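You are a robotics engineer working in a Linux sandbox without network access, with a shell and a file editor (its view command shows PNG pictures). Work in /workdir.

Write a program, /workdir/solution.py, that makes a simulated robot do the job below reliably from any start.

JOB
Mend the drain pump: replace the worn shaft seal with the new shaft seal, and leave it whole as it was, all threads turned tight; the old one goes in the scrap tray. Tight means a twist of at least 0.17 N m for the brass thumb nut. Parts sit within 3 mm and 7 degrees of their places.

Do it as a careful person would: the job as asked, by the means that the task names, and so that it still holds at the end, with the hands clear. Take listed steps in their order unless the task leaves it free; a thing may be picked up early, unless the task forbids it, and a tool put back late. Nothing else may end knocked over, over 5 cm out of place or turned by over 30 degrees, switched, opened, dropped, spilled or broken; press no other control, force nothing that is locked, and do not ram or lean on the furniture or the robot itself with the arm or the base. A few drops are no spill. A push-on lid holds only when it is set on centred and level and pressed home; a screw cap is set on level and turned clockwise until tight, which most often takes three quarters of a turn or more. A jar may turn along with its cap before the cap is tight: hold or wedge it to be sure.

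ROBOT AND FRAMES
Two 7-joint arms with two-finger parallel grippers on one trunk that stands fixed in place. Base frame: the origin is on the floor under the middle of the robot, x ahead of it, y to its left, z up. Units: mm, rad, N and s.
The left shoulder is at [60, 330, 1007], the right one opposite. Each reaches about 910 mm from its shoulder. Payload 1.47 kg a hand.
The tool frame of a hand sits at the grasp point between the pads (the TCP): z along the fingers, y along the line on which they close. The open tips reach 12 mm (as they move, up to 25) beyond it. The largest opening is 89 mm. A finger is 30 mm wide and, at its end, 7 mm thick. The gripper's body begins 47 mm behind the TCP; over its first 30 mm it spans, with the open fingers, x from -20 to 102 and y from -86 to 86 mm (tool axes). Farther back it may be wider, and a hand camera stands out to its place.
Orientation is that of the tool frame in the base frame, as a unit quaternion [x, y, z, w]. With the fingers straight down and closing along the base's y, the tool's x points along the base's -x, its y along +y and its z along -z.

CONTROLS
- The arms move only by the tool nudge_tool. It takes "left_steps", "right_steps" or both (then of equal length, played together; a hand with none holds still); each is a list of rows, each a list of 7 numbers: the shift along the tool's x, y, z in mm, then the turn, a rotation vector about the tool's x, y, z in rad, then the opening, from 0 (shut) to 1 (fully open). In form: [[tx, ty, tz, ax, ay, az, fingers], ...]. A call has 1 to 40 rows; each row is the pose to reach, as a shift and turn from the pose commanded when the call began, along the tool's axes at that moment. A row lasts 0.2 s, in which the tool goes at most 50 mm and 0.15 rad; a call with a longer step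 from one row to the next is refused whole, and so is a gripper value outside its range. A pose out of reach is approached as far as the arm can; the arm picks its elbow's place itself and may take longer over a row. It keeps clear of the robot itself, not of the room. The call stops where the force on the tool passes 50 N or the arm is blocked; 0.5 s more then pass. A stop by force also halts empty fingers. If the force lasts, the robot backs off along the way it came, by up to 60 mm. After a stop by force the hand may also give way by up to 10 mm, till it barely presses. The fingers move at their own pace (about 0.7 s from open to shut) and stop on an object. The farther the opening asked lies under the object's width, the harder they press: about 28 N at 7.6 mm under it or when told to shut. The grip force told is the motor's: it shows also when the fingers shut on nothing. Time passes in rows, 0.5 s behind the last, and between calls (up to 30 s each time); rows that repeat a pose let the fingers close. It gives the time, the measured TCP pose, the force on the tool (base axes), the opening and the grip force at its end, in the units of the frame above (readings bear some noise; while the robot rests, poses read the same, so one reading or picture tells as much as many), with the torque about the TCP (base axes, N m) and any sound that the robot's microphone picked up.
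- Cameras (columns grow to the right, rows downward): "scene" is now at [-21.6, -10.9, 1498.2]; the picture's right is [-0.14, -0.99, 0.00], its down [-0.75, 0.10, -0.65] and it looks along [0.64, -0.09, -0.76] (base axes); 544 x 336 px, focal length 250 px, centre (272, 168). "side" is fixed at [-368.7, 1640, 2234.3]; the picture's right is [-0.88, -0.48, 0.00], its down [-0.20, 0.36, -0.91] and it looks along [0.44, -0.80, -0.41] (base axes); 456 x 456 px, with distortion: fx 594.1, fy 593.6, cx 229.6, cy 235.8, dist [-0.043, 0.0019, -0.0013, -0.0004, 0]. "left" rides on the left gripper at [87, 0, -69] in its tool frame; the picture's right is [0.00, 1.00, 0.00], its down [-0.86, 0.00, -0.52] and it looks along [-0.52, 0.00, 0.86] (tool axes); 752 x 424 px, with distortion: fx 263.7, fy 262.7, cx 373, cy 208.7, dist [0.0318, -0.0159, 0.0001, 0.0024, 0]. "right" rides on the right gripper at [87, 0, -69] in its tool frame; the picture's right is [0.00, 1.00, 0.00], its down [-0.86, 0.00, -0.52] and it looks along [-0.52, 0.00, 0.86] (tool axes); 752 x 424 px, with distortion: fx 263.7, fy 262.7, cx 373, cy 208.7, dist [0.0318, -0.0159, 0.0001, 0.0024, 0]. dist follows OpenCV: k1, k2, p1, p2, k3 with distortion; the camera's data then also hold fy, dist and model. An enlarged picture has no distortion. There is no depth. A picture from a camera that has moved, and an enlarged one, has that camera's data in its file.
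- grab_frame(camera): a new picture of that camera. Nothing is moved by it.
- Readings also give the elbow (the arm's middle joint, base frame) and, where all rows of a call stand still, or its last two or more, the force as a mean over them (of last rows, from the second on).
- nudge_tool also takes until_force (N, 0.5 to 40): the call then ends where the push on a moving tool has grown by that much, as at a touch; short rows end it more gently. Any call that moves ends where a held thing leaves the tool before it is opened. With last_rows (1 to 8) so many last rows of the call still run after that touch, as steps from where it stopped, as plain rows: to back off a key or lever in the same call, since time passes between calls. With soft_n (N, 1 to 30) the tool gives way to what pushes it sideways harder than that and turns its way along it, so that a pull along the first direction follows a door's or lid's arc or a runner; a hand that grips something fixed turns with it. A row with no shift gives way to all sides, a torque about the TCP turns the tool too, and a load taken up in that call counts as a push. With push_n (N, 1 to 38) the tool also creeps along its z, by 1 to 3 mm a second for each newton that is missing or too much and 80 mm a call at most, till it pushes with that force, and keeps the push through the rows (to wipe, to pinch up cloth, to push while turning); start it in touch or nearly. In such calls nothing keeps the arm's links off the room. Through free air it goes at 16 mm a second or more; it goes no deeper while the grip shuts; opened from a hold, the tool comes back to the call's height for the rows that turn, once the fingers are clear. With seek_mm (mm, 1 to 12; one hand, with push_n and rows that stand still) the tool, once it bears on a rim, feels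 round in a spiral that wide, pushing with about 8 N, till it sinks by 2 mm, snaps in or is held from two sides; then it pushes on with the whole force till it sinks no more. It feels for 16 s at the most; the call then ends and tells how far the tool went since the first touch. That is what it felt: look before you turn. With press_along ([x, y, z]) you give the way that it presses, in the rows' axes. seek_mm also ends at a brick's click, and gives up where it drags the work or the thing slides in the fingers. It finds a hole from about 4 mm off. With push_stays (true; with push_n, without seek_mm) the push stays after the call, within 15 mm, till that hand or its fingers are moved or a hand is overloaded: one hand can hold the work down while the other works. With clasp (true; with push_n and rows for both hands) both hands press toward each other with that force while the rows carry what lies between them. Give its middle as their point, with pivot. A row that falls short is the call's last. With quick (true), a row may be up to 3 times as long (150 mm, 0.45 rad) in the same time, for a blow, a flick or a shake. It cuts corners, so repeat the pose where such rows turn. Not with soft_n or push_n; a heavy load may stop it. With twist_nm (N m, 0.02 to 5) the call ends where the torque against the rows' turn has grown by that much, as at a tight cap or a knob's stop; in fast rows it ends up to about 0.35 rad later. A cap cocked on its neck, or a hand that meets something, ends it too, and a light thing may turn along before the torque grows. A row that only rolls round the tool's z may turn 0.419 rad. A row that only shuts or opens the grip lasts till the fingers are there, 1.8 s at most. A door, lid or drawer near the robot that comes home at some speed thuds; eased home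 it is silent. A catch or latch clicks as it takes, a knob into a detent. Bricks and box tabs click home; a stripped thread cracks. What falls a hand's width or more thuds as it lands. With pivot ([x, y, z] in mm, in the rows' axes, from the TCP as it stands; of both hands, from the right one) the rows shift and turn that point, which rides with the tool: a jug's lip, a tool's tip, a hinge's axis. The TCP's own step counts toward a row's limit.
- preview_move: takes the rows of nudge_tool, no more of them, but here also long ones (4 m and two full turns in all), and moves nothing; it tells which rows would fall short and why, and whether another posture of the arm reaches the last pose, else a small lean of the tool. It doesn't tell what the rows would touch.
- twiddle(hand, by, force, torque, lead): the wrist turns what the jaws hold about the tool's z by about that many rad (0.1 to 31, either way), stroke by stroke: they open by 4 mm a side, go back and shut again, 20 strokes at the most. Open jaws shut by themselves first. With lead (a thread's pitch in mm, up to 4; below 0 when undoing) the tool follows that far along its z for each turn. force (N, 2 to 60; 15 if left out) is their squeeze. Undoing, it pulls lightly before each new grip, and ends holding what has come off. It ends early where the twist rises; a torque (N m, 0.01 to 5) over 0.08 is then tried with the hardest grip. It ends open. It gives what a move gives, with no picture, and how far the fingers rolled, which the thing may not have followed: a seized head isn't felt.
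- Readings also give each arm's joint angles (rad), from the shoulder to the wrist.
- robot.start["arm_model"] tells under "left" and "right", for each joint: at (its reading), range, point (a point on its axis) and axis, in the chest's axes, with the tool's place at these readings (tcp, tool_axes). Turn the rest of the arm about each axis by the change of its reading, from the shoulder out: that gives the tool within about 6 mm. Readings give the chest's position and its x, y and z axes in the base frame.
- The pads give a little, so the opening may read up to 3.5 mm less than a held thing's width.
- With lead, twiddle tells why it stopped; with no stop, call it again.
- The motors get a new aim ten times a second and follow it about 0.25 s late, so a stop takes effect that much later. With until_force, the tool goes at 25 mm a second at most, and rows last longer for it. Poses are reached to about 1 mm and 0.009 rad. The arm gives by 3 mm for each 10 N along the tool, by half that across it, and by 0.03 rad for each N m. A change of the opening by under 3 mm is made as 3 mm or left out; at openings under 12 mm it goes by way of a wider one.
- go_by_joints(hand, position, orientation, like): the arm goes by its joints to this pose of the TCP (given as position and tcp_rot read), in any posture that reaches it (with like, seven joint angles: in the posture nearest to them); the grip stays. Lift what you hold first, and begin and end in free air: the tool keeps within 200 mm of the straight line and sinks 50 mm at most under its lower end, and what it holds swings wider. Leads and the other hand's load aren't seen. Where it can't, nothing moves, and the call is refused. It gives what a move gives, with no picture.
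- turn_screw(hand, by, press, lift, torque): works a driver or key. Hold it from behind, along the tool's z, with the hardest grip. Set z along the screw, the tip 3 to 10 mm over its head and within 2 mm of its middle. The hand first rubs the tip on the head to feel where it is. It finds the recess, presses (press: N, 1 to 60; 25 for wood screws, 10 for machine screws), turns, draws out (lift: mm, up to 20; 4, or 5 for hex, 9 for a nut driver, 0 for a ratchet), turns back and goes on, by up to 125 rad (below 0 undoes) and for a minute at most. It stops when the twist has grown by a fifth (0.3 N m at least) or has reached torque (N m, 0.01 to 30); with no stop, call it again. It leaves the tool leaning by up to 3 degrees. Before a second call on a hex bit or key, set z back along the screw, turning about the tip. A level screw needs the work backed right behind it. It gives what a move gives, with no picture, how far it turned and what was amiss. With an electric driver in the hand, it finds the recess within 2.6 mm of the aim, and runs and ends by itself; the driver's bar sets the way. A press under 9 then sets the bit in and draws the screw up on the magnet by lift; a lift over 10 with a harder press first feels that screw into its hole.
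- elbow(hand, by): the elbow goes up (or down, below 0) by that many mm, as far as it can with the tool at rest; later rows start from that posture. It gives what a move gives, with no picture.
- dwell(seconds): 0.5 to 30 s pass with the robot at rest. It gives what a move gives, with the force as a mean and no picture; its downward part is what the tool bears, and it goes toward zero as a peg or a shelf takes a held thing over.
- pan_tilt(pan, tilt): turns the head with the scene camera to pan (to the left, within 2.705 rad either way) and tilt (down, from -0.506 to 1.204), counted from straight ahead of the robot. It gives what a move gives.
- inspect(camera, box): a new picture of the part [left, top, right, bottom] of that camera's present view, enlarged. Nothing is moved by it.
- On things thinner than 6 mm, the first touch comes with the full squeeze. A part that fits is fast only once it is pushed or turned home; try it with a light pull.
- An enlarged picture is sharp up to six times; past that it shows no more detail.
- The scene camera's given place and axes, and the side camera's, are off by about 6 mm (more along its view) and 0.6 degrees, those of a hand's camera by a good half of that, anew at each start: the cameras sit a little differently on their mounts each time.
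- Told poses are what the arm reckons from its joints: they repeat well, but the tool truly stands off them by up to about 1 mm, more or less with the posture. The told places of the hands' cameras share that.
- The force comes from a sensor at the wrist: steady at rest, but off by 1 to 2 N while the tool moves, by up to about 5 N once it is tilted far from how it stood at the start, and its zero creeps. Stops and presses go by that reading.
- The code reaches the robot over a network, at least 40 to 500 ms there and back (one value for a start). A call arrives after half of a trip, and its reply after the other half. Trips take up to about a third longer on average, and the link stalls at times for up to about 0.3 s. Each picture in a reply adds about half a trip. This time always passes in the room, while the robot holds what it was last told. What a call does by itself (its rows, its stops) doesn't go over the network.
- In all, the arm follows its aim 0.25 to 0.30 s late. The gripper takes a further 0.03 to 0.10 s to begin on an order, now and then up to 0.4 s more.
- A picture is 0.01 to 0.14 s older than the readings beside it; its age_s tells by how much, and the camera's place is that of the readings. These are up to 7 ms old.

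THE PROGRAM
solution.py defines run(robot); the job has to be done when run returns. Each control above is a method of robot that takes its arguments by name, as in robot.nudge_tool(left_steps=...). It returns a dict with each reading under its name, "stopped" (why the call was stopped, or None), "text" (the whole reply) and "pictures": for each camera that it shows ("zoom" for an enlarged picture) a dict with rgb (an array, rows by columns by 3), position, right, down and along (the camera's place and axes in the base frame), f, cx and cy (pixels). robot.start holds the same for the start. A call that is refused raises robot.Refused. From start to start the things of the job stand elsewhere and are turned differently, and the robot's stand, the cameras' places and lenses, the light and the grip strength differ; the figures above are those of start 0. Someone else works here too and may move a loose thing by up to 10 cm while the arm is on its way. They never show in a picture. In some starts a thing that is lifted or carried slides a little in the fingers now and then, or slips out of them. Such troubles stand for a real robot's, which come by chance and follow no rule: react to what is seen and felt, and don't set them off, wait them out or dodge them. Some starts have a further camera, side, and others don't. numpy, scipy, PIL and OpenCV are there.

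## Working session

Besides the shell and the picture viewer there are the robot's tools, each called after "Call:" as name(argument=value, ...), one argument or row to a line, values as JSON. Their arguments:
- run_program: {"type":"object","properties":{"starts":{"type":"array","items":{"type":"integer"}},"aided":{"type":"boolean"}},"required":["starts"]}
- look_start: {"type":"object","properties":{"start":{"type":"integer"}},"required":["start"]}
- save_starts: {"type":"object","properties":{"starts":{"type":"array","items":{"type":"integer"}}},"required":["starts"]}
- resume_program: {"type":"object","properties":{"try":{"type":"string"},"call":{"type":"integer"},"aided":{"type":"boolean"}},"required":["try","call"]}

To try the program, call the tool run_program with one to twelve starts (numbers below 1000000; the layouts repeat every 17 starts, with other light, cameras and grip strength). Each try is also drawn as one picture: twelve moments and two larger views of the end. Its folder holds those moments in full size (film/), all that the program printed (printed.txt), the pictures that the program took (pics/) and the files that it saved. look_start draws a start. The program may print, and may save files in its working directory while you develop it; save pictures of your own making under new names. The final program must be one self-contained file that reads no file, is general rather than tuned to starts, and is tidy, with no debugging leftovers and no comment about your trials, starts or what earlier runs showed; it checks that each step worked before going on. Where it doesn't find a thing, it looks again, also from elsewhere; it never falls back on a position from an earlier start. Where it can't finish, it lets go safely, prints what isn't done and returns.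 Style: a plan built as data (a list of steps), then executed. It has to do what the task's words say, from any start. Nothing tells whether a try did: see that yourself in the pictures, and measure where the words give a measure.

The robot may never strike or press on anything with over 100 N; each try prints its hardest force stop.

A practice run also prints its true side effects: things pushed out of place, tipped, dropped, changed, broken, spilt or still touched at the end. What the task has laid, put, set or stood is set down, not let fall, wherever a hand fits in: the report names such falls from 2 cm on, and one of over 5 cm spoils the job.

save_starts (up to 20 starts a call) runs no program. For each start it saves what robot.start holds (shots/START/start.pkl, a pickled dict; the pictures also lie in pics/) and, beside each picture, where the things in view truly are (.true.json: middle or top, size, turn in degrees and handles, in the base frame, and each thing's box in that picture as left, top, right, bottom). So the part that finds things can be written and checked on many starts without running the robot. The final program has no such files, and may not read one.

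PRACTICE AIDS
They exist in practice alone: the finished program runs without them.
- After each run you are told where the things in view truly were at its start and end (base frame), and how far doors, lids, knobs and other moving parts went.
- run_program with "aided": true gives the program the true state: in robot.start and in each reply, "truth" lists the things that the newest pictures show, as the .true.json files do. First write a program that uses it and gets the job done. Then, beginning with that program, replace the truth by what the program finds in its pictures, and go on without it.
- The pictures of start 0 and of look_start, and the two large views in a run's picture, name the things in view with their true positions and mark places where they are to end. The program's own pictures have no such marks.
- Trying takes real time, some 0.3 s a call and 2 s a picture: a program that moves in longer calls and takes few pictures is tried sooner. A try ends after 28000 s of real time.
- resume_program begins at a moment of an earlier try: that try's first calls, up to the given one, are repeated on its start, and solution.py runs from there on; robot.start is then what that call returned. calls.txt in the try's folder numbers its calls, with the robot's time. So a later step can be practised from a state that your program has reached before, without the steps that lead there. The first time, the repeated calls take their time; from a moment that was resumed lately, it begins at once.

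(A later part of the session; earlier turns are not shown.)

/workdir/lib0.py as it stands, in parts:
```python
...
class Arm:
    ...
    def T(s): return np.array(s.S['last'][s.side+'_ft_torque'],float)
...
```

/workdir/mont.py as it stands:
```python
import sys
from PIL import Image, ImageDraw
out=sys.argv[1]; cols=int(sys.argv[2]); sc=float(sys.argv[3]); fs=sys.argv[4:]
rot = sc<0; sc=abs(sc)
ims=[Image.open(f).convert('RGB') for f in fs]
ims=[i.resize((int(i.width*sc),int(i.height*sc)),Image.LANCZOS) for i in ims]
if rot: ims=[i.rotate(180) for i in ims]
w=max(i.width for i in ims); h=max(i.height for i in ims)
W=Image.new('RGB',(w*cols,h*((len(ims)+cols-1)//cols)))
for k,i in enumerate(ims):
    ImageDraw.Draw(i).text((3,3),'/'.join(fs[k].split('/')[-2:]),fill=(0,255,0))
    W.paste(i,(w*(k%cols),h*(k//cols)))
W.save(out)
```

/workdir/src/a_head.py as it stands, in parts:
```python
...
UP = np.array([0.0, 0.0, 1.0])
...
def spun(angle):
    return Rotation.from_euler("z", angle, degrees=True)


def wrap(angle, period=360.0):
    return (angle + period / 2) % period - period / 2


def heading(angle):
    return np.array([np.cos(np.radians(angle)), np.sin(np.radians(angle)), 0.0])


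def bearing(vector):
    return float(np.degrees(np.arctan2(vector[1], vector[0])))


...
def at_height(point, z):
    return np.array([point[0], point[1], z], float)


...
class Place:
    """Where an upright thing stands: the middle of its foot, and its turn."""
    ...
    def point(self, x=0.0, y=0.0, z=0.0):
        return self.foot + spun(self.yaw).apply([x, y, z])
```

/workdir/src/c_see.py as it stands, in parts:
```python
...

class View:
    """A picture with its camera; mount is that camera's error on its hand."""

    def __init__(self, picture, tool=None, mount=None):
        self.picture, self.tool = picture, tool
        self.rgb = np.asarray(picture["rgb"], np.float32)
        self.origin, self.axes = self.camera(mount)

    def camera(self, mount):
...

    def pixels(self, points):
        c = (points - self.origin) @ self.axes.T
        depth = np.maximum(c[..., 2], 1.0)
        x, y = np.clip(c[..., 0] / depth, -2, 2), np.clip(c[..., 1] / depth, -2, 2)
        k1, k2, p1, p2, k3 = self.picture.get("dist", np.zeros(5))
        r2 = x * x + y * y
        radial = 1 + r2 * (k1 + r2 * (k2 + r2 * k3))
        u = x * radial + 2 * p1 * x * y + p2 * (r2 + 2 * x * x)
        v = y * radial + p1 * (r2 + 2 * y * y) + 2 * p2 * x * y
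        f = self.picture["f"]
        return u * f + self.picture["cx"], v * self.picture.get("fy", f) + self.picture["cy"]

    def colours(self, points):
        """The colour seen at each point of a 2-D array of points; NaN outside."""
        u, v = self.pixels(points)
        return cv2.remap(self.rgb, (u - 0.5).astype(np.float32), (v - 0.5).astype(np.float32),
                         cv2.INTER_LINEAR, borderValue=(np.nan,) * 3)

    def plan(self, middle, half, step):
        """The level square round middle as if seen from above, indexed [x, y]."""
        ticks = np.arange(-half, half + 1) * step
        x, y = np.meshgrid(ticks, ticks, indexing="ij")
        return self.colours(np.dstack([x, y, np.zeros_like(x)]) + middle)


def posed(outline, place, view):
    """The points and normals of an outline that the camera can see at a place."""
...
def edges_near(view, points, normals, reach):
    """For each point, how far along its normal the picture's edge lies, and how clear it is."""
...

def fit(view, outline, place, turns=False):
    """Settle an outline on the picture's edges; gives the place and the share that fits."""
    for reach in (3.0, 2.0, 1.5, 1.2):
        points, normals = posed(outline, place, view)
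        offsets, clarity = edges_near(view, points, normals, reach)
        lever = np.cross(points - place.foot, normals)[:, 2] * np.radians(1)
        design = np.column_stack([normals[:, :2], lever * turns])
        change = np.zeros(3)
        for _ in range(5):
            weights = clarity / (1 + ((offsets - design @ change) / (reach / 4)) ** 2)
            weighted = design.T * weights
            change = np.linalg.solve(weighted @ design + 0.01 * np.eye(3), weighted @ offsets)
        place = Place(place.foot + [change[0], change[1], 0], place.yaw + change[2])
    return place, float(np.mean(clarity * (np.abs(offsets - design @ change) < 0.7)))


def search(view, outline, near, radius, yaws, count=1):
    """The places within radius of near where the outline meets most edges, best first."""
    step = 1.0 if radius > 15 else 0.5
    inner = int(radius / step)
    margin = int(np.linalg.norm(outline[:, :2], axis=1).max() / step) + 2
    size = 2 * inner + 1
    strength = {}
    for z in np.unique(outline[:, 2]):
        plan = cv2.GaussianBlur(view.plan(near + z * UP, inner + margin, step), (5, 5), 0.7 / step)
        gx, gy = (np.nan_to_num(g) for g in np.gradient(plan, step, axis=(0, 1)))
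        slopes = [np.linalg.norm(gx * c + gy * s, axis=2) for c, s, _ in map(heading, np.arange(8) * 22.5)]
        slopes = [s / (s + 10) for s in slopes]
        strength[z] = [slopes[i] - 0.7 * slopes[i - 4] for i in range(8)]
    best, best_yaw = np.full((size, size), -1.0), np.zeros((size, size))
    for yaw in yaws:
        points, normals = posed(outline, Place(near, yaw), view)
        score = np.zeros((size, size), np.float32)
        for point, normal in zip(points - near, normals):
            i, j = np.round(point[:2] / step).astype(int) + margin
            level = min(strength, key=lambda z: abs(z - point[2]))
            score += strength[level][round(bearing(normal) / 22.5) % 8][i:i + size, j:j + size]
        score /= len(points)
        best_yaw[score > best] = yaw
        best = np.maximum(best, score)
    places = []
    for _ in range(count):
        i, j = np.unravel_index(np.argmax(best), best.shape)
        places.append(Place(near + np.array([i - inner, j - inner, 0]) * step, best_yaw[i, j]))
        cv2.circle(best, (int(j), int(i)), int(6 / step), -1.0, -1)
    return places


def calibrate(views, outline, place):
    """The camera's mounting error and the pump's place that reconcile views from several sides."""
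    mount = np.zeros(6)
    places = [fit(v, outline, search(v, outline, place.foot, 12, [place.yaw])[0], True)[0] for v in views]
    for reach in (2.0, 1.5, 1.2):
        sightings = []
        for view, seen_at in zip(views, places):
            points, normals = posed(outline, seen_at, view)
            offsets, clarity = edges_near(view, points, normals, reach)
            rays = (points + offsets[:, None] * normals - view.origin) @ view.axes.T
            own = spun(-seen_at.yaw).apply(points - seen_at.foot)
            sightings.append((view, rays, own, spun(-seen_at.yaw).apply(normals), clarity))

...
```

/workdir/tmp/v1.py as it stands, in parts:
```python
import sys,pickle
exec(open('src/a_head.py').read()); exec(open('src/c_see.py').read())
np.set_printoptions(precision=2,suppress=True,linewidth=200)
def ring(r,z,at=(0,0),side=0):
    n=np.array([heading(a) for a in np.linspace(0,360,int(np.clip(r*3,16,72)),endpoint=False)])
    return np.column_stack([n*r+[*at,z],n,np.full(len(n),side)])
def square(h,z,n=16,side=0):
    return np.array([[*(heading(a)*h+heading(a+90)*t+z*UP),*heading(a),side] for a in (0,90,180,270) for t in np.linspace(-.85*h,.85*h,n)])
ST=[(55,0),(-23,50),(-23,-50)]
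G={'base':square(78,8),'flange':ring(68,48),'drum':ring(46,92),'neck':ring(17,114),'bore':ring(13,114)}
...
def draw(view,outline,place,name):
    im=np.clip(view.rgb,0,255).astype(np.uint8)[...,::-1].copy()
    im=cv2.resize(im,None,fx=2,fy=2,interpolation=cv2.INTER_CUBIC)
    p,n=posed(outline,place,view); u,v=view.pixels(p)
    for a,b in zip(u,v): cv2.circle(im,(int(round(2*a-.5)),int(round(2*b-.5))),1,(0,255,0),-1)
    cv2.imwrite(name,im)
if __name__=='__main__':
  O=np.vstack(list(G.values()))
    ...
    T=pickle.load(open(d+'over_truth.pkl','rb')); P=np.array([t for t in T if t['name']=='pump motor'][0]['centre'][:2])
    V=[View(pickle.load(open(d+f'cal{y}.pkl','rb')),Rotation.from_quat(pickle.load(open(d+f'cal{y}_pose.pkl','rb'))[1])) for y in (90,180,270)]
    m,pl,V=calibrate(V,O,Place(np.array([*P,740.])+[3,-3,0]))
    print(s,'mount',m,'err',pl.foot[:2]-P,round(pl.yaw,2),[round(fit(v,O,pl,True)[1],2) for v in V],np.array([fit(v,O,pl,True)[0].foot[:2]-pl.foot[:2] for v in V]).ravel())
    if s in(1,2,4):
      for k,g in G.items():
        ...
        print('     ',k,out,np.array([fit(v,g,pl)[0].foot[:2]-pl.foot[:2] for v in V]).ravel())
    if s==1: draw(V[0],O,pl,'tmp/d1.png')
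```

```bash
cd /workdir && python3 - <<'EOF'
import re
s=open('src/c_see.py').read()
old=s[s.index('class View:'):s.index('    def pixels')]
new='''LENS = np.array([0.0, -38.8, -104.5])   # a hand camera's place from the TCP, in its own axes


class View:
    """A picture with its camera. A hand camera is placed from its hand's TCP and mounting error."""

    def __init__(self, picture, tcp=None, mount=np.zeros(6)):
        self.picture, self.tcp = picture, tcp
        self.rgb = np.asarray(picture["rgb"], np.float32)
        self.origin, self.axes = self.camera(mount)

    def camera(self, mount):
        axes = np.array([self.picture[k] for k in ("right", "down", "along")], float)
        if self.tcp is None:
            return np.array(self.picture["position"], float), axes
        twist = Rotation.from_rotvec(mount[3:] @ axes, degrees=True)
        return self.tcp + (LENS + mount[:3]) @ axes, twist.apply(axes)

'''
s=s.replace(old,new).replace('v.tool','v.tcp')
open('src/c_see.py','w').write(s)
s=open('tmp/v1.py').read()
s=s.replace("Rotation.from_quat(pickle.load(open(d+f'cal{y}_pose.pkl','rb'))[1])","pickle.load(open(d+f'cal{y}_pose.pkl','rb'))[0]").replace("if s in(1,2,4):","print('    ',np.array([v.picture['position']-v.camera(np.zeros(6))[0] for v in V]).ravel())\n    if s in(9,):")
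open('tmp/v1.py','w').write(s)
EOF
python3 tmp/v1.py
```

```text
1 mount [-3.12  2.34 -1.14 -0.14  0.14  0.1 ] err [0.59 1.78] 0.21 [0.59, 0.5, 0.58] [-0.09  0.02  0.2   0.08 -0.01 -0.13]
     [-0.51  2.12  0.44 -1.29  1.9   0.25 -0.82  1.26  0.63]
2 mount [-3.91 -2.39  4.75 -0.04 -0.11 -0.08] err [-0.07 -0.2 ] 0.11 [0.6, 0.53, 0.63] [-0.05  0.02  0.06  0.02 -0.02  0.  ]
     [-1.66  0.69  0.16 -2.14  0.23  0.11 -1.59 -0.23  0.04]
4 mount [ 3.1   0.04 -5.64 -0.06 -0.06 -0.01] err [0.04 1.02] -0.05 [0.67, 0.58, 0.69] [-0.13 -0.06  0.02  0.36  0.08 -0.13]
     [ 1.14  0.72  0.53  0.67 -0.61  0.56  1.42 -0.73  0.29]
5 mount [ 0.7  -2.2  -4.6  -0.4   0.03  0.02] err [ 0.03 -0.34] -0.32 [0.66, 0.57, 0.69] [ 0.03  0.05 -0.01 -0.06 -0.06  0.07]
     [ 0.29 -0.32  0.1  -0.12 -0.77  0.31  0.38 -1.85  0.02]
6 mount [ 1.42  0.27  2.69 -0.74  0.05  0.01] err [-0.63 -0.18] 0.07 [0.32, 0.27, 0.36] [0.02 0.09 0.08 0.09 0.27 0.12]
     [ 0.05  1.96  0.09 -0.29  1.39  0.02  0.23  0.92  0.  ]
7 mount [ 1.25  3.17 -2.03 -0.32  0.01  0.01] err [-0.   -0.16] 0.1 [0.62, 0.53, 0.65] [-0.01 -0.04 -0.05  0.06  0.03 -0.01]
     [ 0.61  1.71  0.14 -0.01  1.03  0.01  0.54  0.64  0.01]
8 mount [ 1.78  2.55  0.21 -0.02  0.   -0.01] err [ 0.02 -0.57] 0.02 [0.56, 0.48, 0.58] [ 0.03  0.   -0.03  0.    0.02  0.02]
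     [-0.71 -0.89  0.42 -1.1  -1.73  0.26 -0.47 -2.26  0.36]
9 mount [-2.16  5.19  1.28 -0.02 -0.04 -0.  ] err [-1.94  1.55] 0.12 [0.38, 0.29, 0.38] [-0.57 -0.17 -0.18 -0.26  0.21 -0.55]
     [ 1.94  1.07  0.31  1.08  0.82  0.69  1.25  0.07 -0.08]
      base [' 0.05(13)', '-0.06(15)', ' 0.51(17)'] [ 2.11  0.47  0.68  1.99  0.35 -0.72]
      flange ['-0.16(18)', '-0.02(17)', '-0.45(29)'] [-0.64  0.04  0.04 -0.23  0.2   0.71]
      drum ['-0.73(52)', '-0.31(38)', '-0.23(52)'] [ 1.1  -0.24 -1.09  1.24  0.31 -0.22]
      neck ['-0.21(48)', '-0.22(44)', '-0.22(43)'] [-0.64 -0.23 -0.24 -1.65  0.37 -1.18]
      bore ['-0.36(30)', ' 0.85(31)', ' 0.49(32)'] [-0.59  0.26 -1.34 -0.55  0.13 -1.74]
      nut0 ['-0.01(22)', '-0.18(20)'] [-2.06  0.82  0.    0.   -1.73 -2.37]
      hole0 ['-0.29( 7)', '-1.01( 8)'] [-0.57  1.88  0.    0.    1.23 -0.07]
      nut1 ['-0.16(26)', ' 0.33(19)', ' 0.40(15)'] [ 0.68 -2.14 -0.46 -1.54 -1.44 -0.57]
      hole1 ['-0.72(13)'] [ 0.53 -1.17 -0.54 -0.23  1.27  0.98]
      nut2 [' 0.34(12)', ' 0.09(23)', '-0.50(26)'] [ 0.48  2.6   0.    2.13  0.76 -0.8 ]
      hole2 [' 0.23( 9)', '-0.59(14)'] [ 0.5   1.33 -0.81  1.52  1.53 -0.01]
10 mount [-0.92  1.1  -1.46  0.26  0.21  0.08] err [-0.2   0.37] -0.02 [0.65, 0.57, 0.67] [ 0.01 -0.02  0.   -0.03 -0.03  0.01]
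     [ 1.45  1.09  0.38  1.12  0.52  0.1   1.52 -0.13  0.3 ]
11 mount [-0.54  3.59 -3.35 -0.21  0.25 -0.  ] err [0.27 0.06] 0.07 [0.63, 0.56, 0.68] [-0.06 -0.06  0.04  0.16  0.06 -0.09]
     [ 0.86 -0.41  0.39  0.32 -1.25 -0.03  1.2  -1.35  0.22]
12 mount [-0.56 -1.    4.85 -0.19  0.47  0.08] err [-0.12  0.04] 0.2 [0.6, 0.51, 0.58] [-0.01 -0.04 -0.03  0.02  0.01  0.02]
     [-1.53  0.39  0.23 -2.28  0.02  0.02 -1.76 -0.83  0.19]
```

```bash
cd /workdir && sed -i 's/for reach in (2.0, 1.5, 1.2):\n        sightings/X/' src/c_see.py && python3 - <<'EOF'
s=open('src/c_see.py').read()
s=s.replace("for reach in (2.0, 1.5, 1.2):","for reach in (4.0, 4.0, 3.0, 2.0, 1.5, 1.2):").replace("LENS = np.array([0.0, -38.8, -104.5])","LENS = np.array([0.0, -38.3, -104.2])")
open('src/c_see.py','w').write(s)
s=open('tmp/v1.py').read()
s=s.replace("print('    ',np.array([v.picture['position']-v.camera(np.zeros(6))[0] for v in V]).ravel())","pass").replace("if s==1: draw(V[0],O,pl,'tmp/d1.png')","if s in(6,9): draw(V[0],O,pl,'tmp/d%d.png'%s)").replace("if s in(9,)","if s in()")
open('tmp/v1.py','w').write(s)
EOF
time python3 tmp/v1.py; python3 mont.py tmp/m1.png 2 0.55 tmp/d6.png tmp/d9.png
```

```text
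1 mount [-3.24  1.76 -1.43 -0.16  0.18  0.11] err [0.58 1.76] 0.19 [0.6, 0.5, 0.61] [-0.1   0.03  0.2   0.09  0.   -0.12]
2 mount [-3.95 -2.89  4.53 -0.04 -0.1  -0.08] err [-0.08 -0.2 ] 0.08 [0.59, 0.55, 0.64] [-0.03  0.05  0.06  0.02 -0.   -0.02]
4 mount [ 2.81 -0.07 -6.2   0.07  0.04  0.03] err [0.07 1.05] -0.05 [0.68, 0.59, 0.69] [-0.14 -0.14  0.03  0.3   0.12 -0.17]
5 mount [ 0.67 -2.9  -4.92 -0.47  0.04  0.02] err [ 0.04 -0.33] -0.31 [0.65, 0.57, 0.66] [ 0.03  0.02 -0.02 -0.07 -0.07  0.05]
6 mount [ 1.18 -0.81  9.36 -0.15  0.11  0.02] err [0.11 0.08] 0.11 [0.64, 0.56, 0.68] [ 0.09  0.04 -0.1  -0.16 -0.02  0.07]
7 mount [ 1.21  2.52 -2.34 -0.37  0.02  0.01] err [ 0.   -0.15] 0.11 [0.6, 0.55, 0.64] [-0.02 -0.03 -0.05  0.04  0.03 -0.02]
8 mount [ 1.75  2.07 -0.09 -0.01  0.01 -0.01] err [ 0.02 -0.56] 0.01 [0.55, 0.49, 0.57] [ 0.03 -0.01 -0.03 -0.01  0.01  0.02]
9 mount [-4.1   2.97 -9.33 -0.15  0.34  0.04] err [-1.16  0.54] 0.08 [0.64, 0.57, 0.67] [-0.09  0.02  0.08  0.02 -0.02 -0.07]
10 mount [-0.95  0.63 -1.75  0.27  0.22  0.07] err [-0.2   0.37] -0.02 [0.65, 0.57, 0.67] [ 0.01 -0.02 -0.01 -0.03 -0.02  0.01]
11 mount [-1.21  3.05 -3.77 -0.22  0.46 -0.02] err [0.29 0.07] 0.12 [0.6, 0.54, 0.65] [-0.11 -0.08  0.02  0.15  0.09 -0.1 ]
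12 mount [-0.42 -1.63  4.71 -0.24  0.43  0.08] err [-0.14  0.04] 0.18 [0.59, 0.53, 0.6] [ 0.01 -0.03 -0.03  0.03  0.01  0.01]
real	0m11.888s
user	0m13.691s
sys	0m1.503s
```

View /workdir/tmp/m1.png

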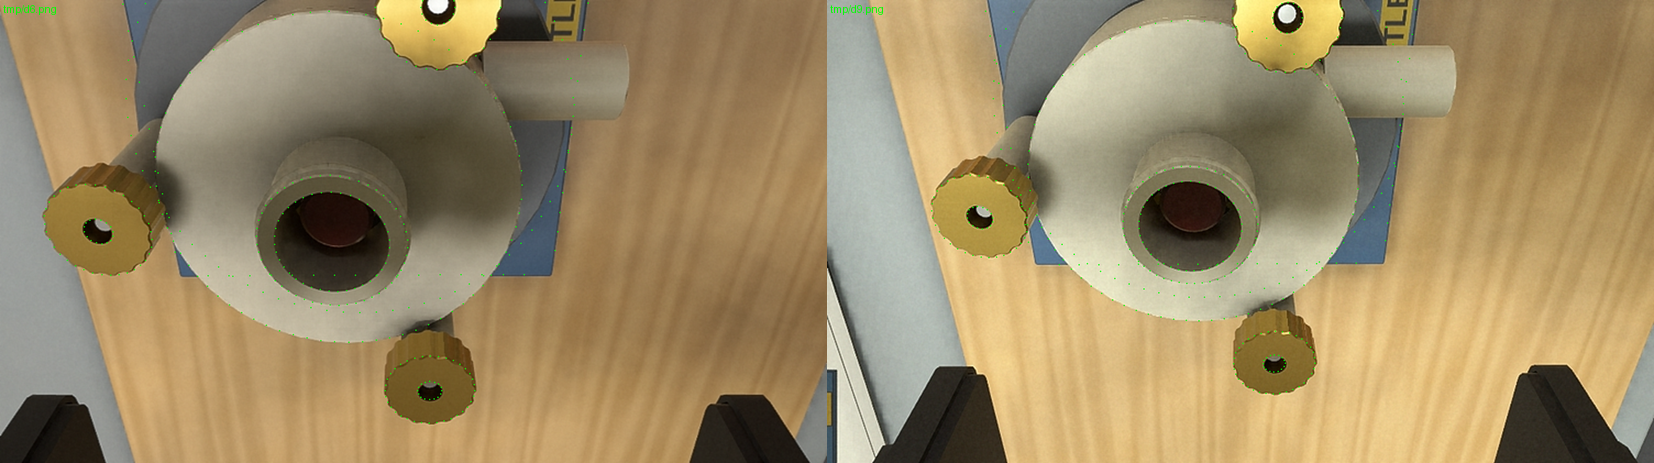

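```bash
cd /workdir && python3 - <<'EOF'
s=open('src/c_see.py').read()
old=s[s.index('def fit('):s.index('def search(')]
new='''def fit(view, outline, place, turns=False, rises=False):
    """Settle an outline on the picture's edges; gives the place and the share that fits."""
    for reach in (4.0, 4.0, 3.0) * rises + (3.0, 2.0, 1.5, 1.2):
        points, normals = posed(outline, place, view)
        offsets, clarity = edges_near(view, points, normals, reach)
        rays = points - view.origin
        parallax = -np.sum(rays * normals, axis=1) / rays[:, 2]
        lever = np.cross(points - place.foot, normals)[:, 2] * np.radians(1)
        design = np.column_stack([normals[:, :2], parallax * rises, lever * turns])
        change = np.zeros(4)
        for _ in range(5):
            weights = clarity / (1 + ((offsets - design @ change) / (reach / 4)) ** 2)
            weighted = design.T * weights
            change = np.linalg.solve(weighted @ design + 0.003 * np.eye(4), weighted @ offsets)
        place = Place(place.foot + change[:3], place.yaw + change[3])
    return place, float(np.mean(clarity * (np.abs(offsets - design @ change) < 0.7)))


'''
s=s.replace(old,new)
open('src/c_see.py','w').write(s)
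EOF
cat > tmp/v3.py <<'EOF'
exec(open('tmp/v1.py').read().split("if __name__")[0])
def line(a,b,z):
    a,b=np.array([*a,z],float),np.array([*b,z],float); n=np.cross(b-a,UP); n/=np.linalg.norm(n)
    return np.array([[*(a+(b-a)*t),*n,0] for t in np.linspace(0,1,4)])
def vanes(z):
    return np.vstack([line(spun(a).apply([14,s,0])[:2],spun(a).apply([22,s,0])[:2],z) for a in range(0,360,45) for s in (-1.2,1.2)])
M={'nut':{'top':ring(12.2,16),'hole':ring(3.3,16),'foot':ring(12.2,0,side=1)},
'seal':{'top':ring(13,16),'hole':ring(5.5,16),'foot':ring(13,0,side=1)},
'cap':{'top':ring(9,13),'foot':ring(9,0,side=1)},
'plate':{'disc':ring(46,6),'hub':ring(21,20),'hole':ring(5.5,20),'foot':ring(46,0,side=1)},
'imp':{'disc':ring(28,2.5),'hub':ring(11,20),'bore':square(4.6,20,4),'foot':ring(28,0,side=1),'vanes':vanes(16)},
'cover':{'drum':ring(46,38),'neck':ring(17,60),'bore':ring(13,60),'foot':ring(46,0,side=1),'boss':np.vstack([ring(7.5,38,s) for s in ST]),'holes':np.vstack([ring(3.6,38,s) for s in ST])}}
C=[('nut','009_start0/parked0',(496,161)),('nut','009_start0/parked1',(496,220)),('seal','011_start0/seal_parked',(523,50)),('cap','011_start0/cap_parked',(636,159)),('plate','011_start0/plate_parked',(563,190)),('imp','011_start0/imp_parked',(575,295)),('cover','010_start0/cover_parked',(696,270))]
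v=View(pickle.load(open('runs/009_start0/cover.pkl','rb'))); O=np.vstack([G[k] for k in('base','flange','drum','neck','bore')])
pl,sh=fit(v,O,search(v,O,np.array([665,30,740.]),12,[0])[0],True,True); print(pl,sh); z0=pl.foot[2]
for i,(k,f,xy) in enumerate(C):
    v=View(pickle.load(open(f'runs/{f}.pkl','rb'))); O=np.vstack(list(M[k].values())); t=k in('imp','cover')
    pl,sh=fit(v,O,search(v,O,np.array([*xy,z0]),12,[0])[0],t); print(k,pl.foot[:2]-xy,round(pl.yaw,2),round(sh,2),'| free z',fit(v,O,pl,t,True)[0].foot[2]-z0)
    for n,g in M[k].items():
        p,nn=posed(g,pl,v); o,c=edges_near(v,p,nn,2.0); ok=c>.5
        print('     ',n,'%5.2f(%2d/%d)'%(np.median(o[ok]) if ok.any() else 0,ok.sum(),len(ok)),fit(v,g,pl)[0].foot[:2]-pl.foot[:2])
    draw(v,O,pl,f'tmp/d{i}.png')
    im=cv2.imread(f'tmp/d{i}.png'); u,w=v.pixels(pl.point(z=15)); h=330 if k in('plate','cover','imp') else 160
    cv2.imwrite(f'tmp/d{i}.png',cv2.resize(cv2.getRectSubPix(im,(2*h,2*h),(2*float(u),2*float(w))),(500,500),interpolation=cv2.INTER_AREA))
EOF
python3 tmp/v3.py; python3 mont.py tmp/m1.png 3 1 tmp/d[023456].png
```

```text
Place(foot=array([659.59,  35.62, 735.99]), yaw=np.float64(0.8030318114167518)) 0.4419330954551697
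nut [-7.16  4.84] 0.0 0.72 | free z -3.7609272436054653
      top -0.16(32/36) [0.2  0.01]
      hole -0.05(16/16) [-0.06 -0.01]
      foot -1.23( 4/15) [-1.62  0.11]
nut [-6.89  4.65] 0.0 0.61 | free z -2.619788147107897
      top -0.07(36/36) [0.19 0.  ]
      hole -0.06(16/16) [-0.03 -0.1 ]
      foot -0.39( 6/15) [-2.58  0.68]
seal [-6.56  2.86] 0.0 0.71 | free z -0.7898236200257998
      top -0.01(37/39) [ 0.07 -0.03]
      hole  0.24(13/16) [-0.12  0.21]
      foot -0.76(12/16) [-0.97  0.04]
cap [-6.41  3.42] 0.0 0.65 | free z -5.496672731562967
      top -0.16(27/27) [ 0.07 -0.04]
      foot -0.74( 7/11) [-1.19  0.02]
plate [-7.08  3.17] 0.0 0.77 | free z -0.2903801223607161
      disc -0.08(60/72) [ 0.09 -0.05]
      hub  0.11(52/63) [0.01 0.01]
      hole  0.33(14/16) [-0.84  0.09]
      foot -0.13(19/20) [-0.15  0.01]
imp [-7.03  3.28] 0.82 0.6 | free z -0.28751905990429805
      disc  0.03(58/72) [-0.03 -0.  ]
      hub -0.01(33/33) [0.19 0.05]
      bore -0.46(15/16) [-0.56 -0.33]
      foot -0.54(25/25) [-1.1   0.12]
      vanes -0.00(53/64) [ 1.34 -0.14]
cover [-6.86  3.77] 0.03 0.56 | free z 0.3638712520411218
      drum  0.08(60/72) [ 0.05 -0.05]
      neck  0.10(36/51) [ 0.11 -0.27]
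      bore -0.15(37/39) [-0.3   0.08]
      foot  0.07( 9/20) [ 0.07 -0.13]
      boss  0.36(47/66) [0.09 0.09]
      holes -0.12(39/48) [-0.1  -0.02]
```

View /workdir/tmp/m1.png

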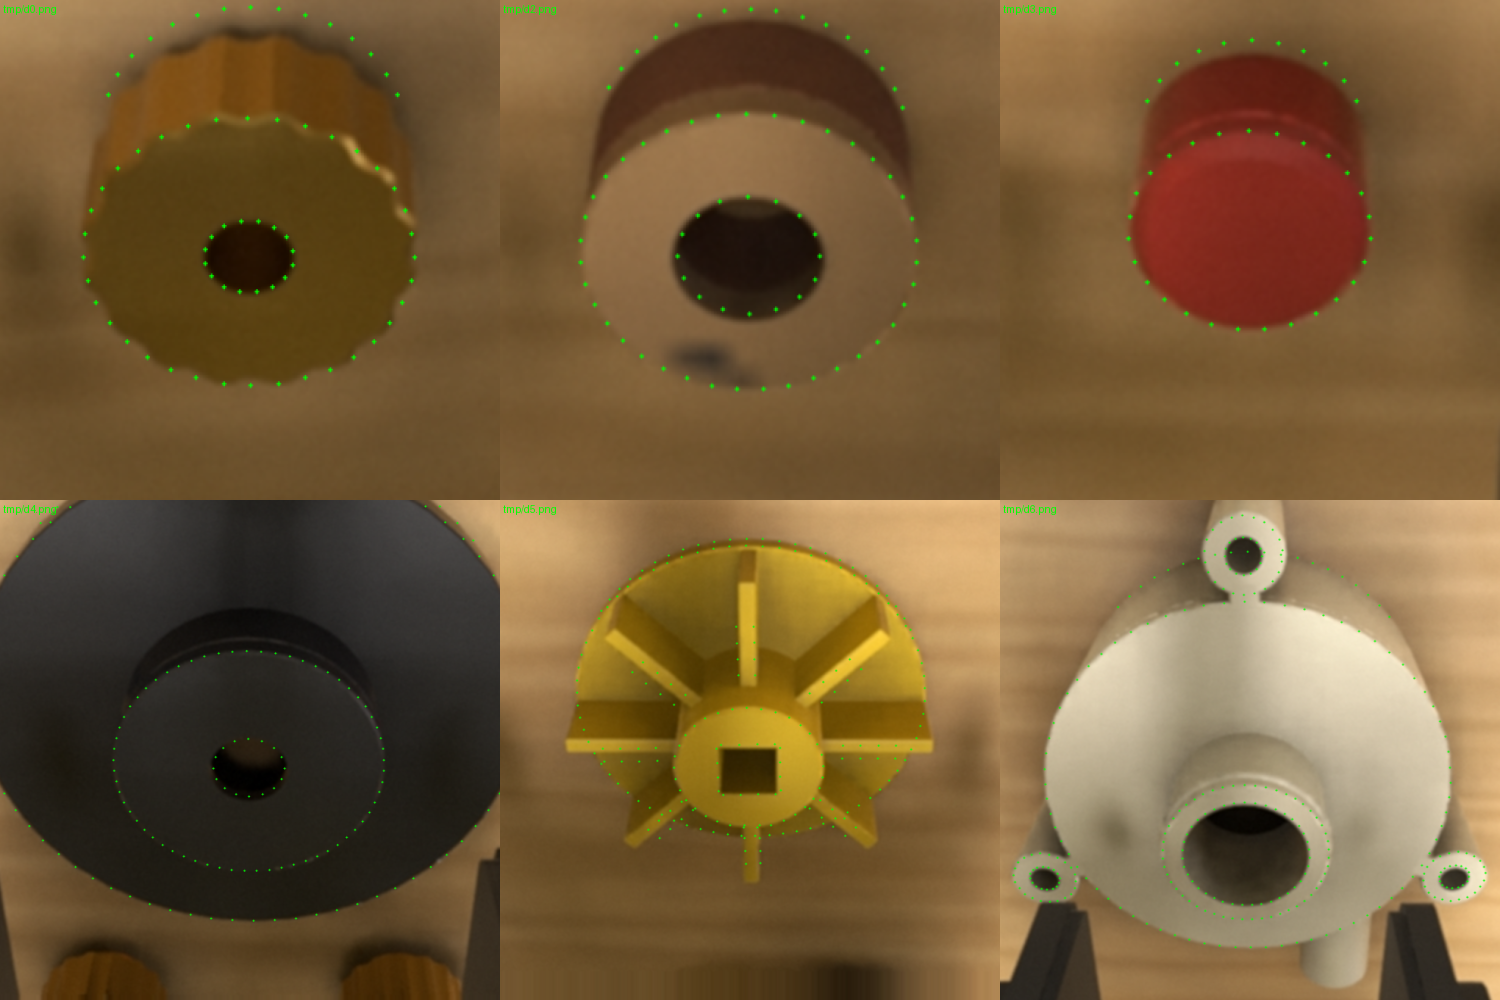

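```bash
cd /workdir && cat > tmp/v4.py <<'EOF'
exec(open('tmp/v3.py').read().split("for i,(k,f,xy)")[0])
v=View(pickle.load(open('runs/011_start0/imp_parked.pkl','rb'))); O=np.vstack([ring(28,2.5),ring(11,20),square(4.2,20,4)])
pl,sh=fit(v,O,search(v,O,np.array([575,295,z0]),12,[0])[0],True); print(pl,sh)
for z in (12,12.5,13,13.5,14,14.5):
    g=vanes(z); f,s=fit(v,g,pl,True); print(z,f.foot-pl.foot,round(f.yaw,2),round(s,2))
# colours of the base, the table and the tray in the overviews
for s in (1,2,4,5,6,7,8,9,10,11,12):
    d=f'runs/012_start{s}/'; T={t['name']:t for t in pickle.load(open(d+'over_truth.pkl','rb')) if 'centre' in t}
    v=View(pickle.load(open(d+'over.pkl','rb'))); P=np.array([*T['pump motor']['centre'][:2],740.])
    def col(p,h=3): return np.nanmedian(v.plan(np.array(p,float),h,1).reshape(-1,3),axis=0).astype(int)
    N=T.get('new shaft seal'); 
    print(s,'base',col(P+[62,62,8]),col(P+[-66,66,8]),'table',col(P+[160,0,-10]),'wood',col(P+[0,200,0]),'tray',col(T['scrap tray']['centre']),'seal',N and col(np.array(N['centre'])+[9,0,8],1))
EOF
python3 tmp/v4.py
```

```text
Place(foot=array([659.59,  35.62, 735.99]), yaw=np.float64(0.8030318114167518)) 0.4419330954551697
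Place(foot=array([567.96, 298.31, 735.99]), yaw=np.float64(0.38783936400951446)) 0.8045380115509033
12 [-1.46  0.06  0.  ] -0.1 0.88
12.5 [-1.09  0.04  0.  ] -0.09 0.91
13 [-0.72  0.02  0.  ] -0.08 0.9
13.5 [-0.35  0.01  0.  ] -0.08 0.88
14 [ 0.01 -0.02  0.  ] -0.08 0.94
14.5 [ 0.37 -0.02  0.  ] -0.07 0.87
1 base [126 133 145] [107 116 129] table [169 161 149] wood [210 163 106] tray [200  75  63] seal [200 183 165]
2 base [108 122 134] [76 88 99] table [142 142 133] wood [172 140  91] tray [164  61  51] seal [65 55 47]
4 base [105 120 142] [ 74  88 108] table [138 139 140] wood [176 143 102] tray [170  65  61] seal [227 217 210]
5 base [137 149 170] [108 120 142] table [214 194 177] wood [228 179 124] tray [218  84  76] seal [179 175 167]
6 base [120 136 155] [ 81  96 112] table [159 161 157] wood [204 166 116] tray [190  74  67] seal [150 139 126]
7 base [128 142 160] [118 132 150] table [160 159 153] wood [214 172 118] tray [205  79  70] seal [156 150 141]
8 base [129 139 157] [ 89 100 118] table [159 154 150] wood [206 162 113] tray [200  75  67] seal [40 36 32]
9 base [152 175 196] [125 149 169] table [193 201 194] wood [235 201 139] tray [234  99  88] seal [56 52 40]
10 base [145 156 170] [127 137 150] table [166 160 151] wood [233 182 122] tray [210  71  59] seal [179 163 139]
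11 base [ 91 102 117] [71 82 97] table [120 120 118] wood [152 121  83] tray [147  54  48] seal [54 51 50]
12 base [113 126 147] [ 83  95 113] table [112 111 112] wood [191 153 108] tray [182  70  64] seal [229 216 203]
```

```bash
cd /workdir && cat > tmp/v5.py <<'EOF'
import pickle,numpy as np,cv2
rows=[]
for s in (1,2,4,5,6,7,8,9,10,11,12):
    im=pickle.load(open(f'runs/012_start{s}/over.pkl','rb'))['rgb']; f=cv2.GaussianBlur(im.astype(np.float32),(0,0),1.2)+8
    r,g,b=f.transpose(2,0,1); bl=(b-r)/(b+r)
    o=im.copy()//2; o[bl>0.10]=(0,160,160); o[bl>0.14]=(0,100,255); o[bl>0.2]=(0,0,255); o[r>1.7*g]=(255,0,0)
    rows.append(cv2.resize(o[:330,100:690],None,fx=.66,fy=.66,interpolation=cv2.INTER_AREA))
rows.append(rows[0]*0)
cv2.imwrite('tmp/m1.png',np.vstack([np.hstack(rows[i:i+4]) for i in (0,4,8)])[...,::-1])
EOF
python3 tmp/v5.py
```

```text
(no output)
```

View /workdir/tmp/m1.png

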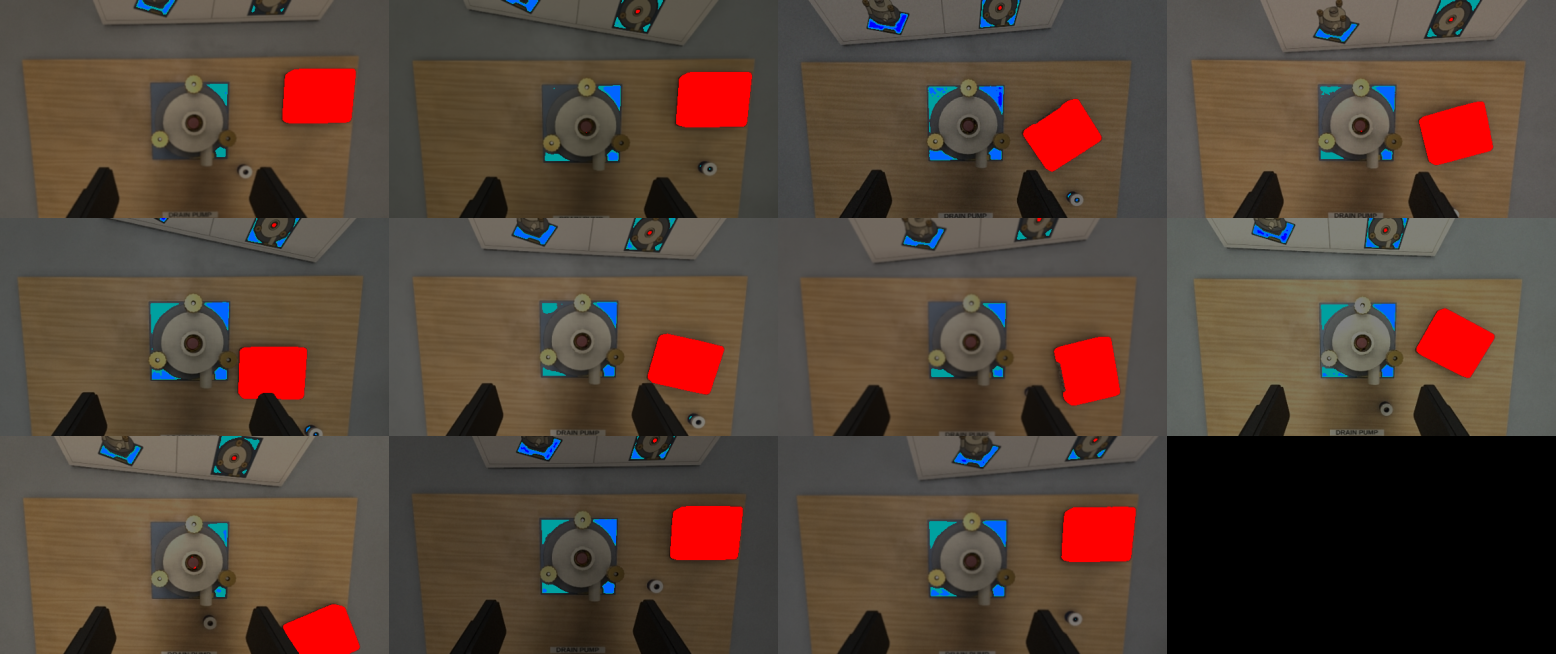

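```bash
cd /workdir && cat > src/b_kit.py <<'EOF'

# ---------------------------------------------------------------- the kit
# An outline is an array of edge points: x, y, z from the thing's foot, the
# outward normal, and 1 where the edge shows only on the side facing the camera.

def ring(radius, z, middle=(0, 0), near_side=False):
    count = int(np.clip(3 * radius, 16, 72))
    return np.array([[*(heading(a) * radius + [*middle, z]), *heading(a), near_side]
                     for a in np.linspace(0, 360, count, endpoint=False)])


def spokes(angles, offset, span, z, count):
    """Straight edges that lie offset from the axis, one facing each of the angles."""
    return np.array([[*(heading(a) * offset + heading(a + 90) * t + z * UP), *heading(a), False]
                     for a in angles for t in np.linspace(*span, count)])


def outline_of(*edges):
    return np.vstack(edges)


def is_white(r, g, b):
    return b > 0.72 * r and r > 50


def is_red(r, g, b):
    return r > 1.55 * g


def is_yellow(r, g, b):
    return g > 0.6 * r and g > 1.7 * b


def is_dark(r, g, b):
    return r < 1.35 * b + 8 and r < 150


def is_tan(r, g, b):
    return r > 1.35 * b


def any_colour(r, g, b):
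    return True


@dataclass
class Kind:
    outline: np.ndarray
    colour: object        # test on the colour of the top face
    face: float           # radius at which that face is sampled
    radius: float
    height: float
    seat: float           # height of its foot above the board when in the pump
    width: float          # between the jaws
    opening: float        # to come down round it
    tips: float           # height of the finger tips above its foot when gripped
    period: float = 0.0   # turn after which it fits again; 0 if it is round


SQUARE = (0, 90, 180, 270)
VANES = range(0, 360, 45)
STUDS = [(-23.0, 50.0), (-23.0, -50.0), (55.0, 0.0)]
STUD_TOP, SHAFT_TOP, PUMP_TOP, FLANGE_TOP = 104.0, 98.0, 114.0, 48.0
PITCH = 1.0
TRAY_FLOOR, TRAY_RIM, TRAY_SIZE = 4.0, 24.0, (120.0, 100.0)
BOARD = (-215.0, 125.0, -330.0, 330.0)   # its x and y limits round the pump

SEAL = outline_of(ring(13, 16), ring(5.75, 16), ring(12.3, 0, near_side=True))
NUT = Kind(outline_of(ring(12.15, 16), ring(3.25, 16)),
           any_colour, 8, 12.5, 16, 92, 24.6, 36, 2.5)
KINDS = {
    "nut 1": NUT, "nut 2": NUT, "nut 3": NUT,
    "cover": Kind(outline_of(ring(46, 38), ring(17, 60), ring(12.9, 60),
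                             *[ring(r, 38, s) for s in STUDS for r in (3.5, 7.9)]),
                  any_colour, 15, 72, 60, 54, 34, 50, 42.5, 360),
    "cap": Kind(outline_of(ring(8.85, 13), ring(8.3, 0, near_side=True)),
                is_red, 4, 9, 13, 88, 18, 32, 1.8),
    "impeller": Kind(outline_of(ring(28, 2.5), ring(11, 20), spokes(SQUARE, 4.2, (-3, 3), 20, 4),
                                spokes(VANES, 1.2, (15, 26), 14, 4), spokes(VANES, 1.2, (-15, -26), 14, 4)),
                     is_yellow, 8, 28, 20, 68, 55.8, 70, 2.0, 90),
    "back plate": Kind(outline_of(ring(46, 6), ring(21, 20), ring(5.8, 20), ring(46, 0, near_side=True)),
                       is_dark, 14, 46, 20, 48, 42, 57, 9.0),
    "worn seal": Kind(SEAL, is_tan, 9.5, 13, 16, 48, 25.7, 42, 7.0),
    "new seal": Kind(SEAL, is_white, 9.5, 13, 16, 48, 25.7, 42, 7.0),
}

HOUSING = outline_of(spokes(SQUARE, 78, (-72, 72), 8, 24), ring(68, FLANGE_TOP))
PUMP_DRUM = outline_of(ring(46, 92), ring(17, PUMP_TOP), ring(12.9, PUMP_TOP))
WHOLE_PUMP = outline_of(HOUSING, PUMP_DRUM, *[ring(r, 108, s) for s in STUDS for r in (3.25, 12.15)])

EOF
python3 - <<'EOF'
s=open('/workdir/src/c_see.py').read()
old=s[s.index('def search('):]
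new='''def search(view, outline, near, radius, yaws, count=1):
    """The places within radius of near where the outline meets most edges, best first."""
    step = 0.5 if radius <= 15 else 1.0 if radius <= 200 else 2.0
    inner = int(radius / step)
    margin = int(np.linalg.norm(outline[:, :2], axis=1).max() / step) + 2
    size = 2 * inner + 1
    strength = {}
    for z in np.unique(outline[:, 2]):
        plan = cv2.GaussianBlur(view.plan(near + z * UP, inner + margin, step), (5, 5), 0.7 / min(step, 1))
        gx, gy = (np.nan_to_num(g) for g in np.gradient(plan, step, axis=(0, 1)))
        xx, xy, yy = (np.einsum("ijk,ijk->ij", a, b) for a, b in ((gx, gx), (gx, gy), (gy, gy)))
        slopes = [np.sqrt(np.abs(c * c * xx + 2 * c * s * xy + s * s * yy))
                  for c, s, _ in (heading(22.5 * i).tolist() for i in range(8))]
        slopes = [s / (s + 10) for s in slopes]
        strength[z] = [slopes[i] - 0.7 * slopes[i - 4] for i in range(8)]
    best, best_yaw = np.full((size, size), -1.0), np.zeros((size, size))
    for yaw in yaws:
        points, normals = posed(outline, Place(near, yaw), view)
        score = np.zeros((size, size), np.float32)
        for point, normal in zip(points - near, normals):
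            i, j = np.round(point[:2] / step).astype(int) + margin
            level = min(strength, key=lambda z: abs(z - point[2]))
            score += strength[level][round(bearing(normal) / 22.5) % 8][i:i + size, j:j + size]
        score /= len(points)
        best_yaw[score > best] = yaw
        best = np.maximum(best, score)
    places = []
    for _ in range(count):
        i, j = np.unravel_index(np.argmax(best), best.shape)
        places.append(Place(near + np.array([i - inner, j - inner, 0]) * step, best_yaw[i, j]))
        cv2.circle(best, (int(j), int(i)), int(8 / step), -1.0, -1)
    return places


def face_colour(view, kind, place):
    face = np.array([[place.foot + heading(a) * kind.face + kind.height * UP for a in range(0, 360, 20)]])
    return np.median(view.colours(face)[0], axis=0)


def spot_parts(view, kind, near, radius, rises=False):
    """Things of a kind near a place in a picture, as (place, share that fits), best first."""
    if not kind.period:
        yaws = [0.0]
    elif radius <= 15:
        yaws = near.yaw + np.arange(-9, 10, 1.5)
    else:
        yaws = near.yaw + np.arange(-kind.period / 2, kind.period / 2, 3)
    guesses = search(view, kind.outline, near.foot, radius, yaws, 1 if radius <= 15 else 8)
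    fits = [fit(view, kind.outline, guess, kind.period > 0, rises) for guess in guesses]
    return sorted((f for f in fits if kind.colour(*face_colour(view, kind, f[0]))), key=lambda f: -f[1])


def spot_pump(view, middle, heights):
    """The whole pump in a wide picture, trying the board at several heights."""
    fits = []
    for z in heights:
        for drum in search(view, PUMP_DRUM, at_height(middle, z), 260, [0.0], 2):
            if fit(view, PUMP_DRUM, drum, rises=True)[1] > 0.35:
                guess = search(view, WHOLE_PUMP, drum.foot, 16, np.arange(-180, 180, 4))[0]
                fits.append(fit(view, WHOLE_PUMP, guess, turns=True, rises=True))
    return max(fits, key=lambda f: f[1], default=(None, 0.0))


def spot_tray(view, near, radius):
    """The red tray's place, and the share of it that shows."""
    plan = cv2.GaussianBlur(view.plan(near + 0.75 * TRAY_RIM * UP, radius, 1.0), (5, 5), 1.0)
    red = (plan[..., 0] > 1.7 * plan[..., 1] + 5).astype(np.uint8)
    blobs = cv2.findContours(red, cv2.RETR_EXTERNAL, cv2.CHAIN_APPROX_SIMPLE)[0]
    if not blobs:
        return None, 0.0
    blob = max(blobs, key=cv2.contourArea)
    corners = cv2.boxPoints(cv2.minAreaRect(blob))[:, ::-1] - radius
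    long_side = max(corners[1] - corners[0], corners[2] - corners[1], key=np.linalg.norm)
    place = Place(near + [*corners.mean(axis=0), 0], bearing(long_side))
    return place, cv2.contourArea(cv2.convexHull(blob)) / np.prod(TRAY_SIZE)


def calibrate(views, place):
    """The camera's mounting error and the pump's place that reconcile views from several sides."""
    mount = np.zeros(6)
    places = [fit(v, WHOLE_PUMP, search(v, WHOLE_PUMP, place.foot, 20, [place.yaw])[0], True, True)[0]
              for v in views]
    for reach in (2.0, 2.0, 1.5, 1.2):
        sightings = []
        for view, seen_at in zip(views, places):
            points, normals = posed(WHOLE_PUMP, seen_at, view)
            offsets, clarity = edges_near(view, points, normals, reach)
            rays = (points + offsets[:, None] * normals - view.origin) @ view.axes.T
            back = spun(-seen_at.yaw)
            sightings.append((view, rays, back.apply(points - seen_at.foot), back.apply(normals), clarity))

        def misfit(x):
            foot, misses = at_height(x[6:8], place.foot[2]), [x[:3] / 20, x[3:6] / 0.8]
            for view, rays, own, normals, clarity in sightings:
                origin, axes = view.camera(x[:6])
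                rays, points = rays @ axes, foot + spun(x[8]).apply(own)
                hits = origin + rays * ((points[:, 2] - origin[2]) / rays[:, 2])[:, None]
                misses.append(clarity * np.sum((hits - points) * spun(x[8]).apply(normals), axis=1))
            return np.concatenate(misses)

        x = np.concatenate([mount, place.foot[:2], [place.yaw]])
        x = least_squares(misfit, x, loss="soft_l1", f_scale=0.5).x
        x = least_squares(misfit, x, loss="cauchy", f_scale=0.3).x
        mount, place = x[:6], Place(at_height(x[6:8], place.foot[2]), x[8])
        views = [View(v.picture, v.tcp, mount) for v in views]
        places = [place] * len(views)
    return mount, place, min(fit(v, WHOLE_PUMP, place)[1] for v in views)

'''
open('/workdir/src/c_see.py','w').write(s.replace(old,new))
EOF
cat > tmp/vl.py <<'EOF'
import sys,pickle,time,glob,os
for f in ('a_head','b_kit','c_see'): exec(open(f'/workdir/src/{f}.py').read())
np.set_printoptions(precision=2,suppress=True,linewidth=200)
def draw(view,outline,place,name):
    im=np.clip(view.rgb,0,255).astype(np.uint8)[...,::-1].copy()
    im=cv2.resize(im,None,fx=2,fy=2,interpolation=cv2.INTER_CUBIC)
    p,n=posed(outline,place,view); u,v=view.pixels(p)
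    for a,b in zip(u,v): cv2.circle(im,(int(round(2*a-.5)),int(round(2*b-.5))),1,(0,255,0),-1)
    cv2.imwrite(name,im)
EOF
cat > tmp/v6.py <<'EOF'
exec(open('tmp/vl.py').read())
for s in (1,2,4,5,6,7,8,9,10,11,12):
    d=f'runs/012_start{s}/'; T={t['name']:t for t in pickle.load(open(d+'over_truth.pkl','rb')) if 'centre' in t}
    v=View(pickle.load(open(d+'over.pkl','rb'))); P=np.array([*T['pump motor']['centre'][:2],740.])
    t0=time.time(); pl,sh=spot_pump(v,np.array([640,60,0]),range(707,780,15)); t1=time.time()
    V=[View(pickle.load(open(d+f'cal{y}.pkl','rb')),pickle.load(open(d+f'cal{y}_pose.pkl','rb'))[0]) for y in (90,180,270)]
    m,p2,s2=calibrate(V,pl)
    tr,ts=spot_tray(v,pl.foot,400)
    se=spot_parts(v,KINDS['new seal'],Place(pl.point(-50,-150)),200); N=T.get('new shaft seal')
    print(s,pl.foot-P,round(pl.yaw,1),round(sh,2),'%.1fs'%(t1-t0),'| cal',(p2.foot-P)[:2],round(s2,2),'| tray',(tr.foot-T['scrap tray']['centre'])[:2],round(wrap(tr.yaw-T['scrap tray']['yaw'],180)),round(ts,2),'| seal',[(N and (a.foot-N['centre'])[:2].round(),round(b,2)) for a,b in se[:2]])
EOF
python3 tmp/v6.py
```

```text
1 [ 2.25  1.42 -1.19] 0.4 0.47 1.1s | cal [0.6  1.78] 0.49 | tray [4.25 3.42] 0 1.09 | seal [(array([3., 1.]), 0.57)]
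2 [-4.21 -4.42  4.71] -0.0 0.47 1.0s | cal [-0.08 -0.19] 0.51 | tray [-3.71 -4.42] 0 1.1 | seal [(array([-5., -6.]), 0.63), (array([-1.,  4.]), 0.39)]
4 [-0.42  3.52 -6.78] 0.1 0.51 1.0s | cal [0.07 1.03] 0.57 | tray [-0.88  3.16] 0 1.08 | seal [(array([-1.,  3.]), 0.61)]
5 [-1.   -0.28 -4.77] -0.3 0.52 1.0s | cal [ 0.01 -0.33] 0.56 | tray [-1.98  0.37] 0 1.07 | seal [(array([133., 145.]), 0.2), (array([261., 197.]), 0.19)]
6 [0.47 3.31 9.36] 0.1 0.48 0.7s | cal [0.11 0.04] 0.52 | tray [-0.03  3.31] 0 1.05 | seal [(array([1., 3.]), 0.59), (array([ 7., 13.]), 0.35)]
7 [ 3.8   2.55 -2.56] 0.0 0.53 1.0s | cal [-0.   -0.15] 0.53 | tray [4.57 3.13] 0 1.08 | seal [(array([4., 2.]), 0.61), (array([11., 12.]), 0.36)]
8 [ 1.23 -0.26 -0.1 ] -0.0 0.46 1.0s | cal [ 0.03 -0.58] 0.45 | tray [0.25 0.14] 0 1.12 | seal [(array([32., 98.]), 0.24), (array([180., 126.]), 0.19)]
9 [ 1.26 -1.66 -9.84] 0.0 0.51 1.0s | cal [-1.18  0.58] 0.57 | tray [ 1.58 -0.16] 0 1.05 | seal [(array([ 1., -1.]), 0.63), (array([67., 24.]), 0.26)]
10 [ 0.12  0.96 -2.14] 0.1 0.52 1.0s | cal [-0.22  0.36] 0.55 | tray [1.36 0.99] 1 1.11 | seal [(array([-1.,  1.]), 0.62), (array([199.,  39.]), 0.2)]
11 [ 4.83  0.2  -4.58] 0.1 0.54 1.0s | cal [0.3  0.07] 0.55 | tray [5.83 3.2 ] 0 1.07 | seal [(array([5., 1.]), 0.68), (array([8., 8.]), 0.33)]
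12 [-2.27  1.47  4.32] 0.3 0.45 1.0s | cal [-0.15  0.03] 0.5 | tray [-1.27  4.47] 0 1.07 | seal [(array([-1.,  2.]), 0.56), (array([ 3., 10.]), 0.35)]
```

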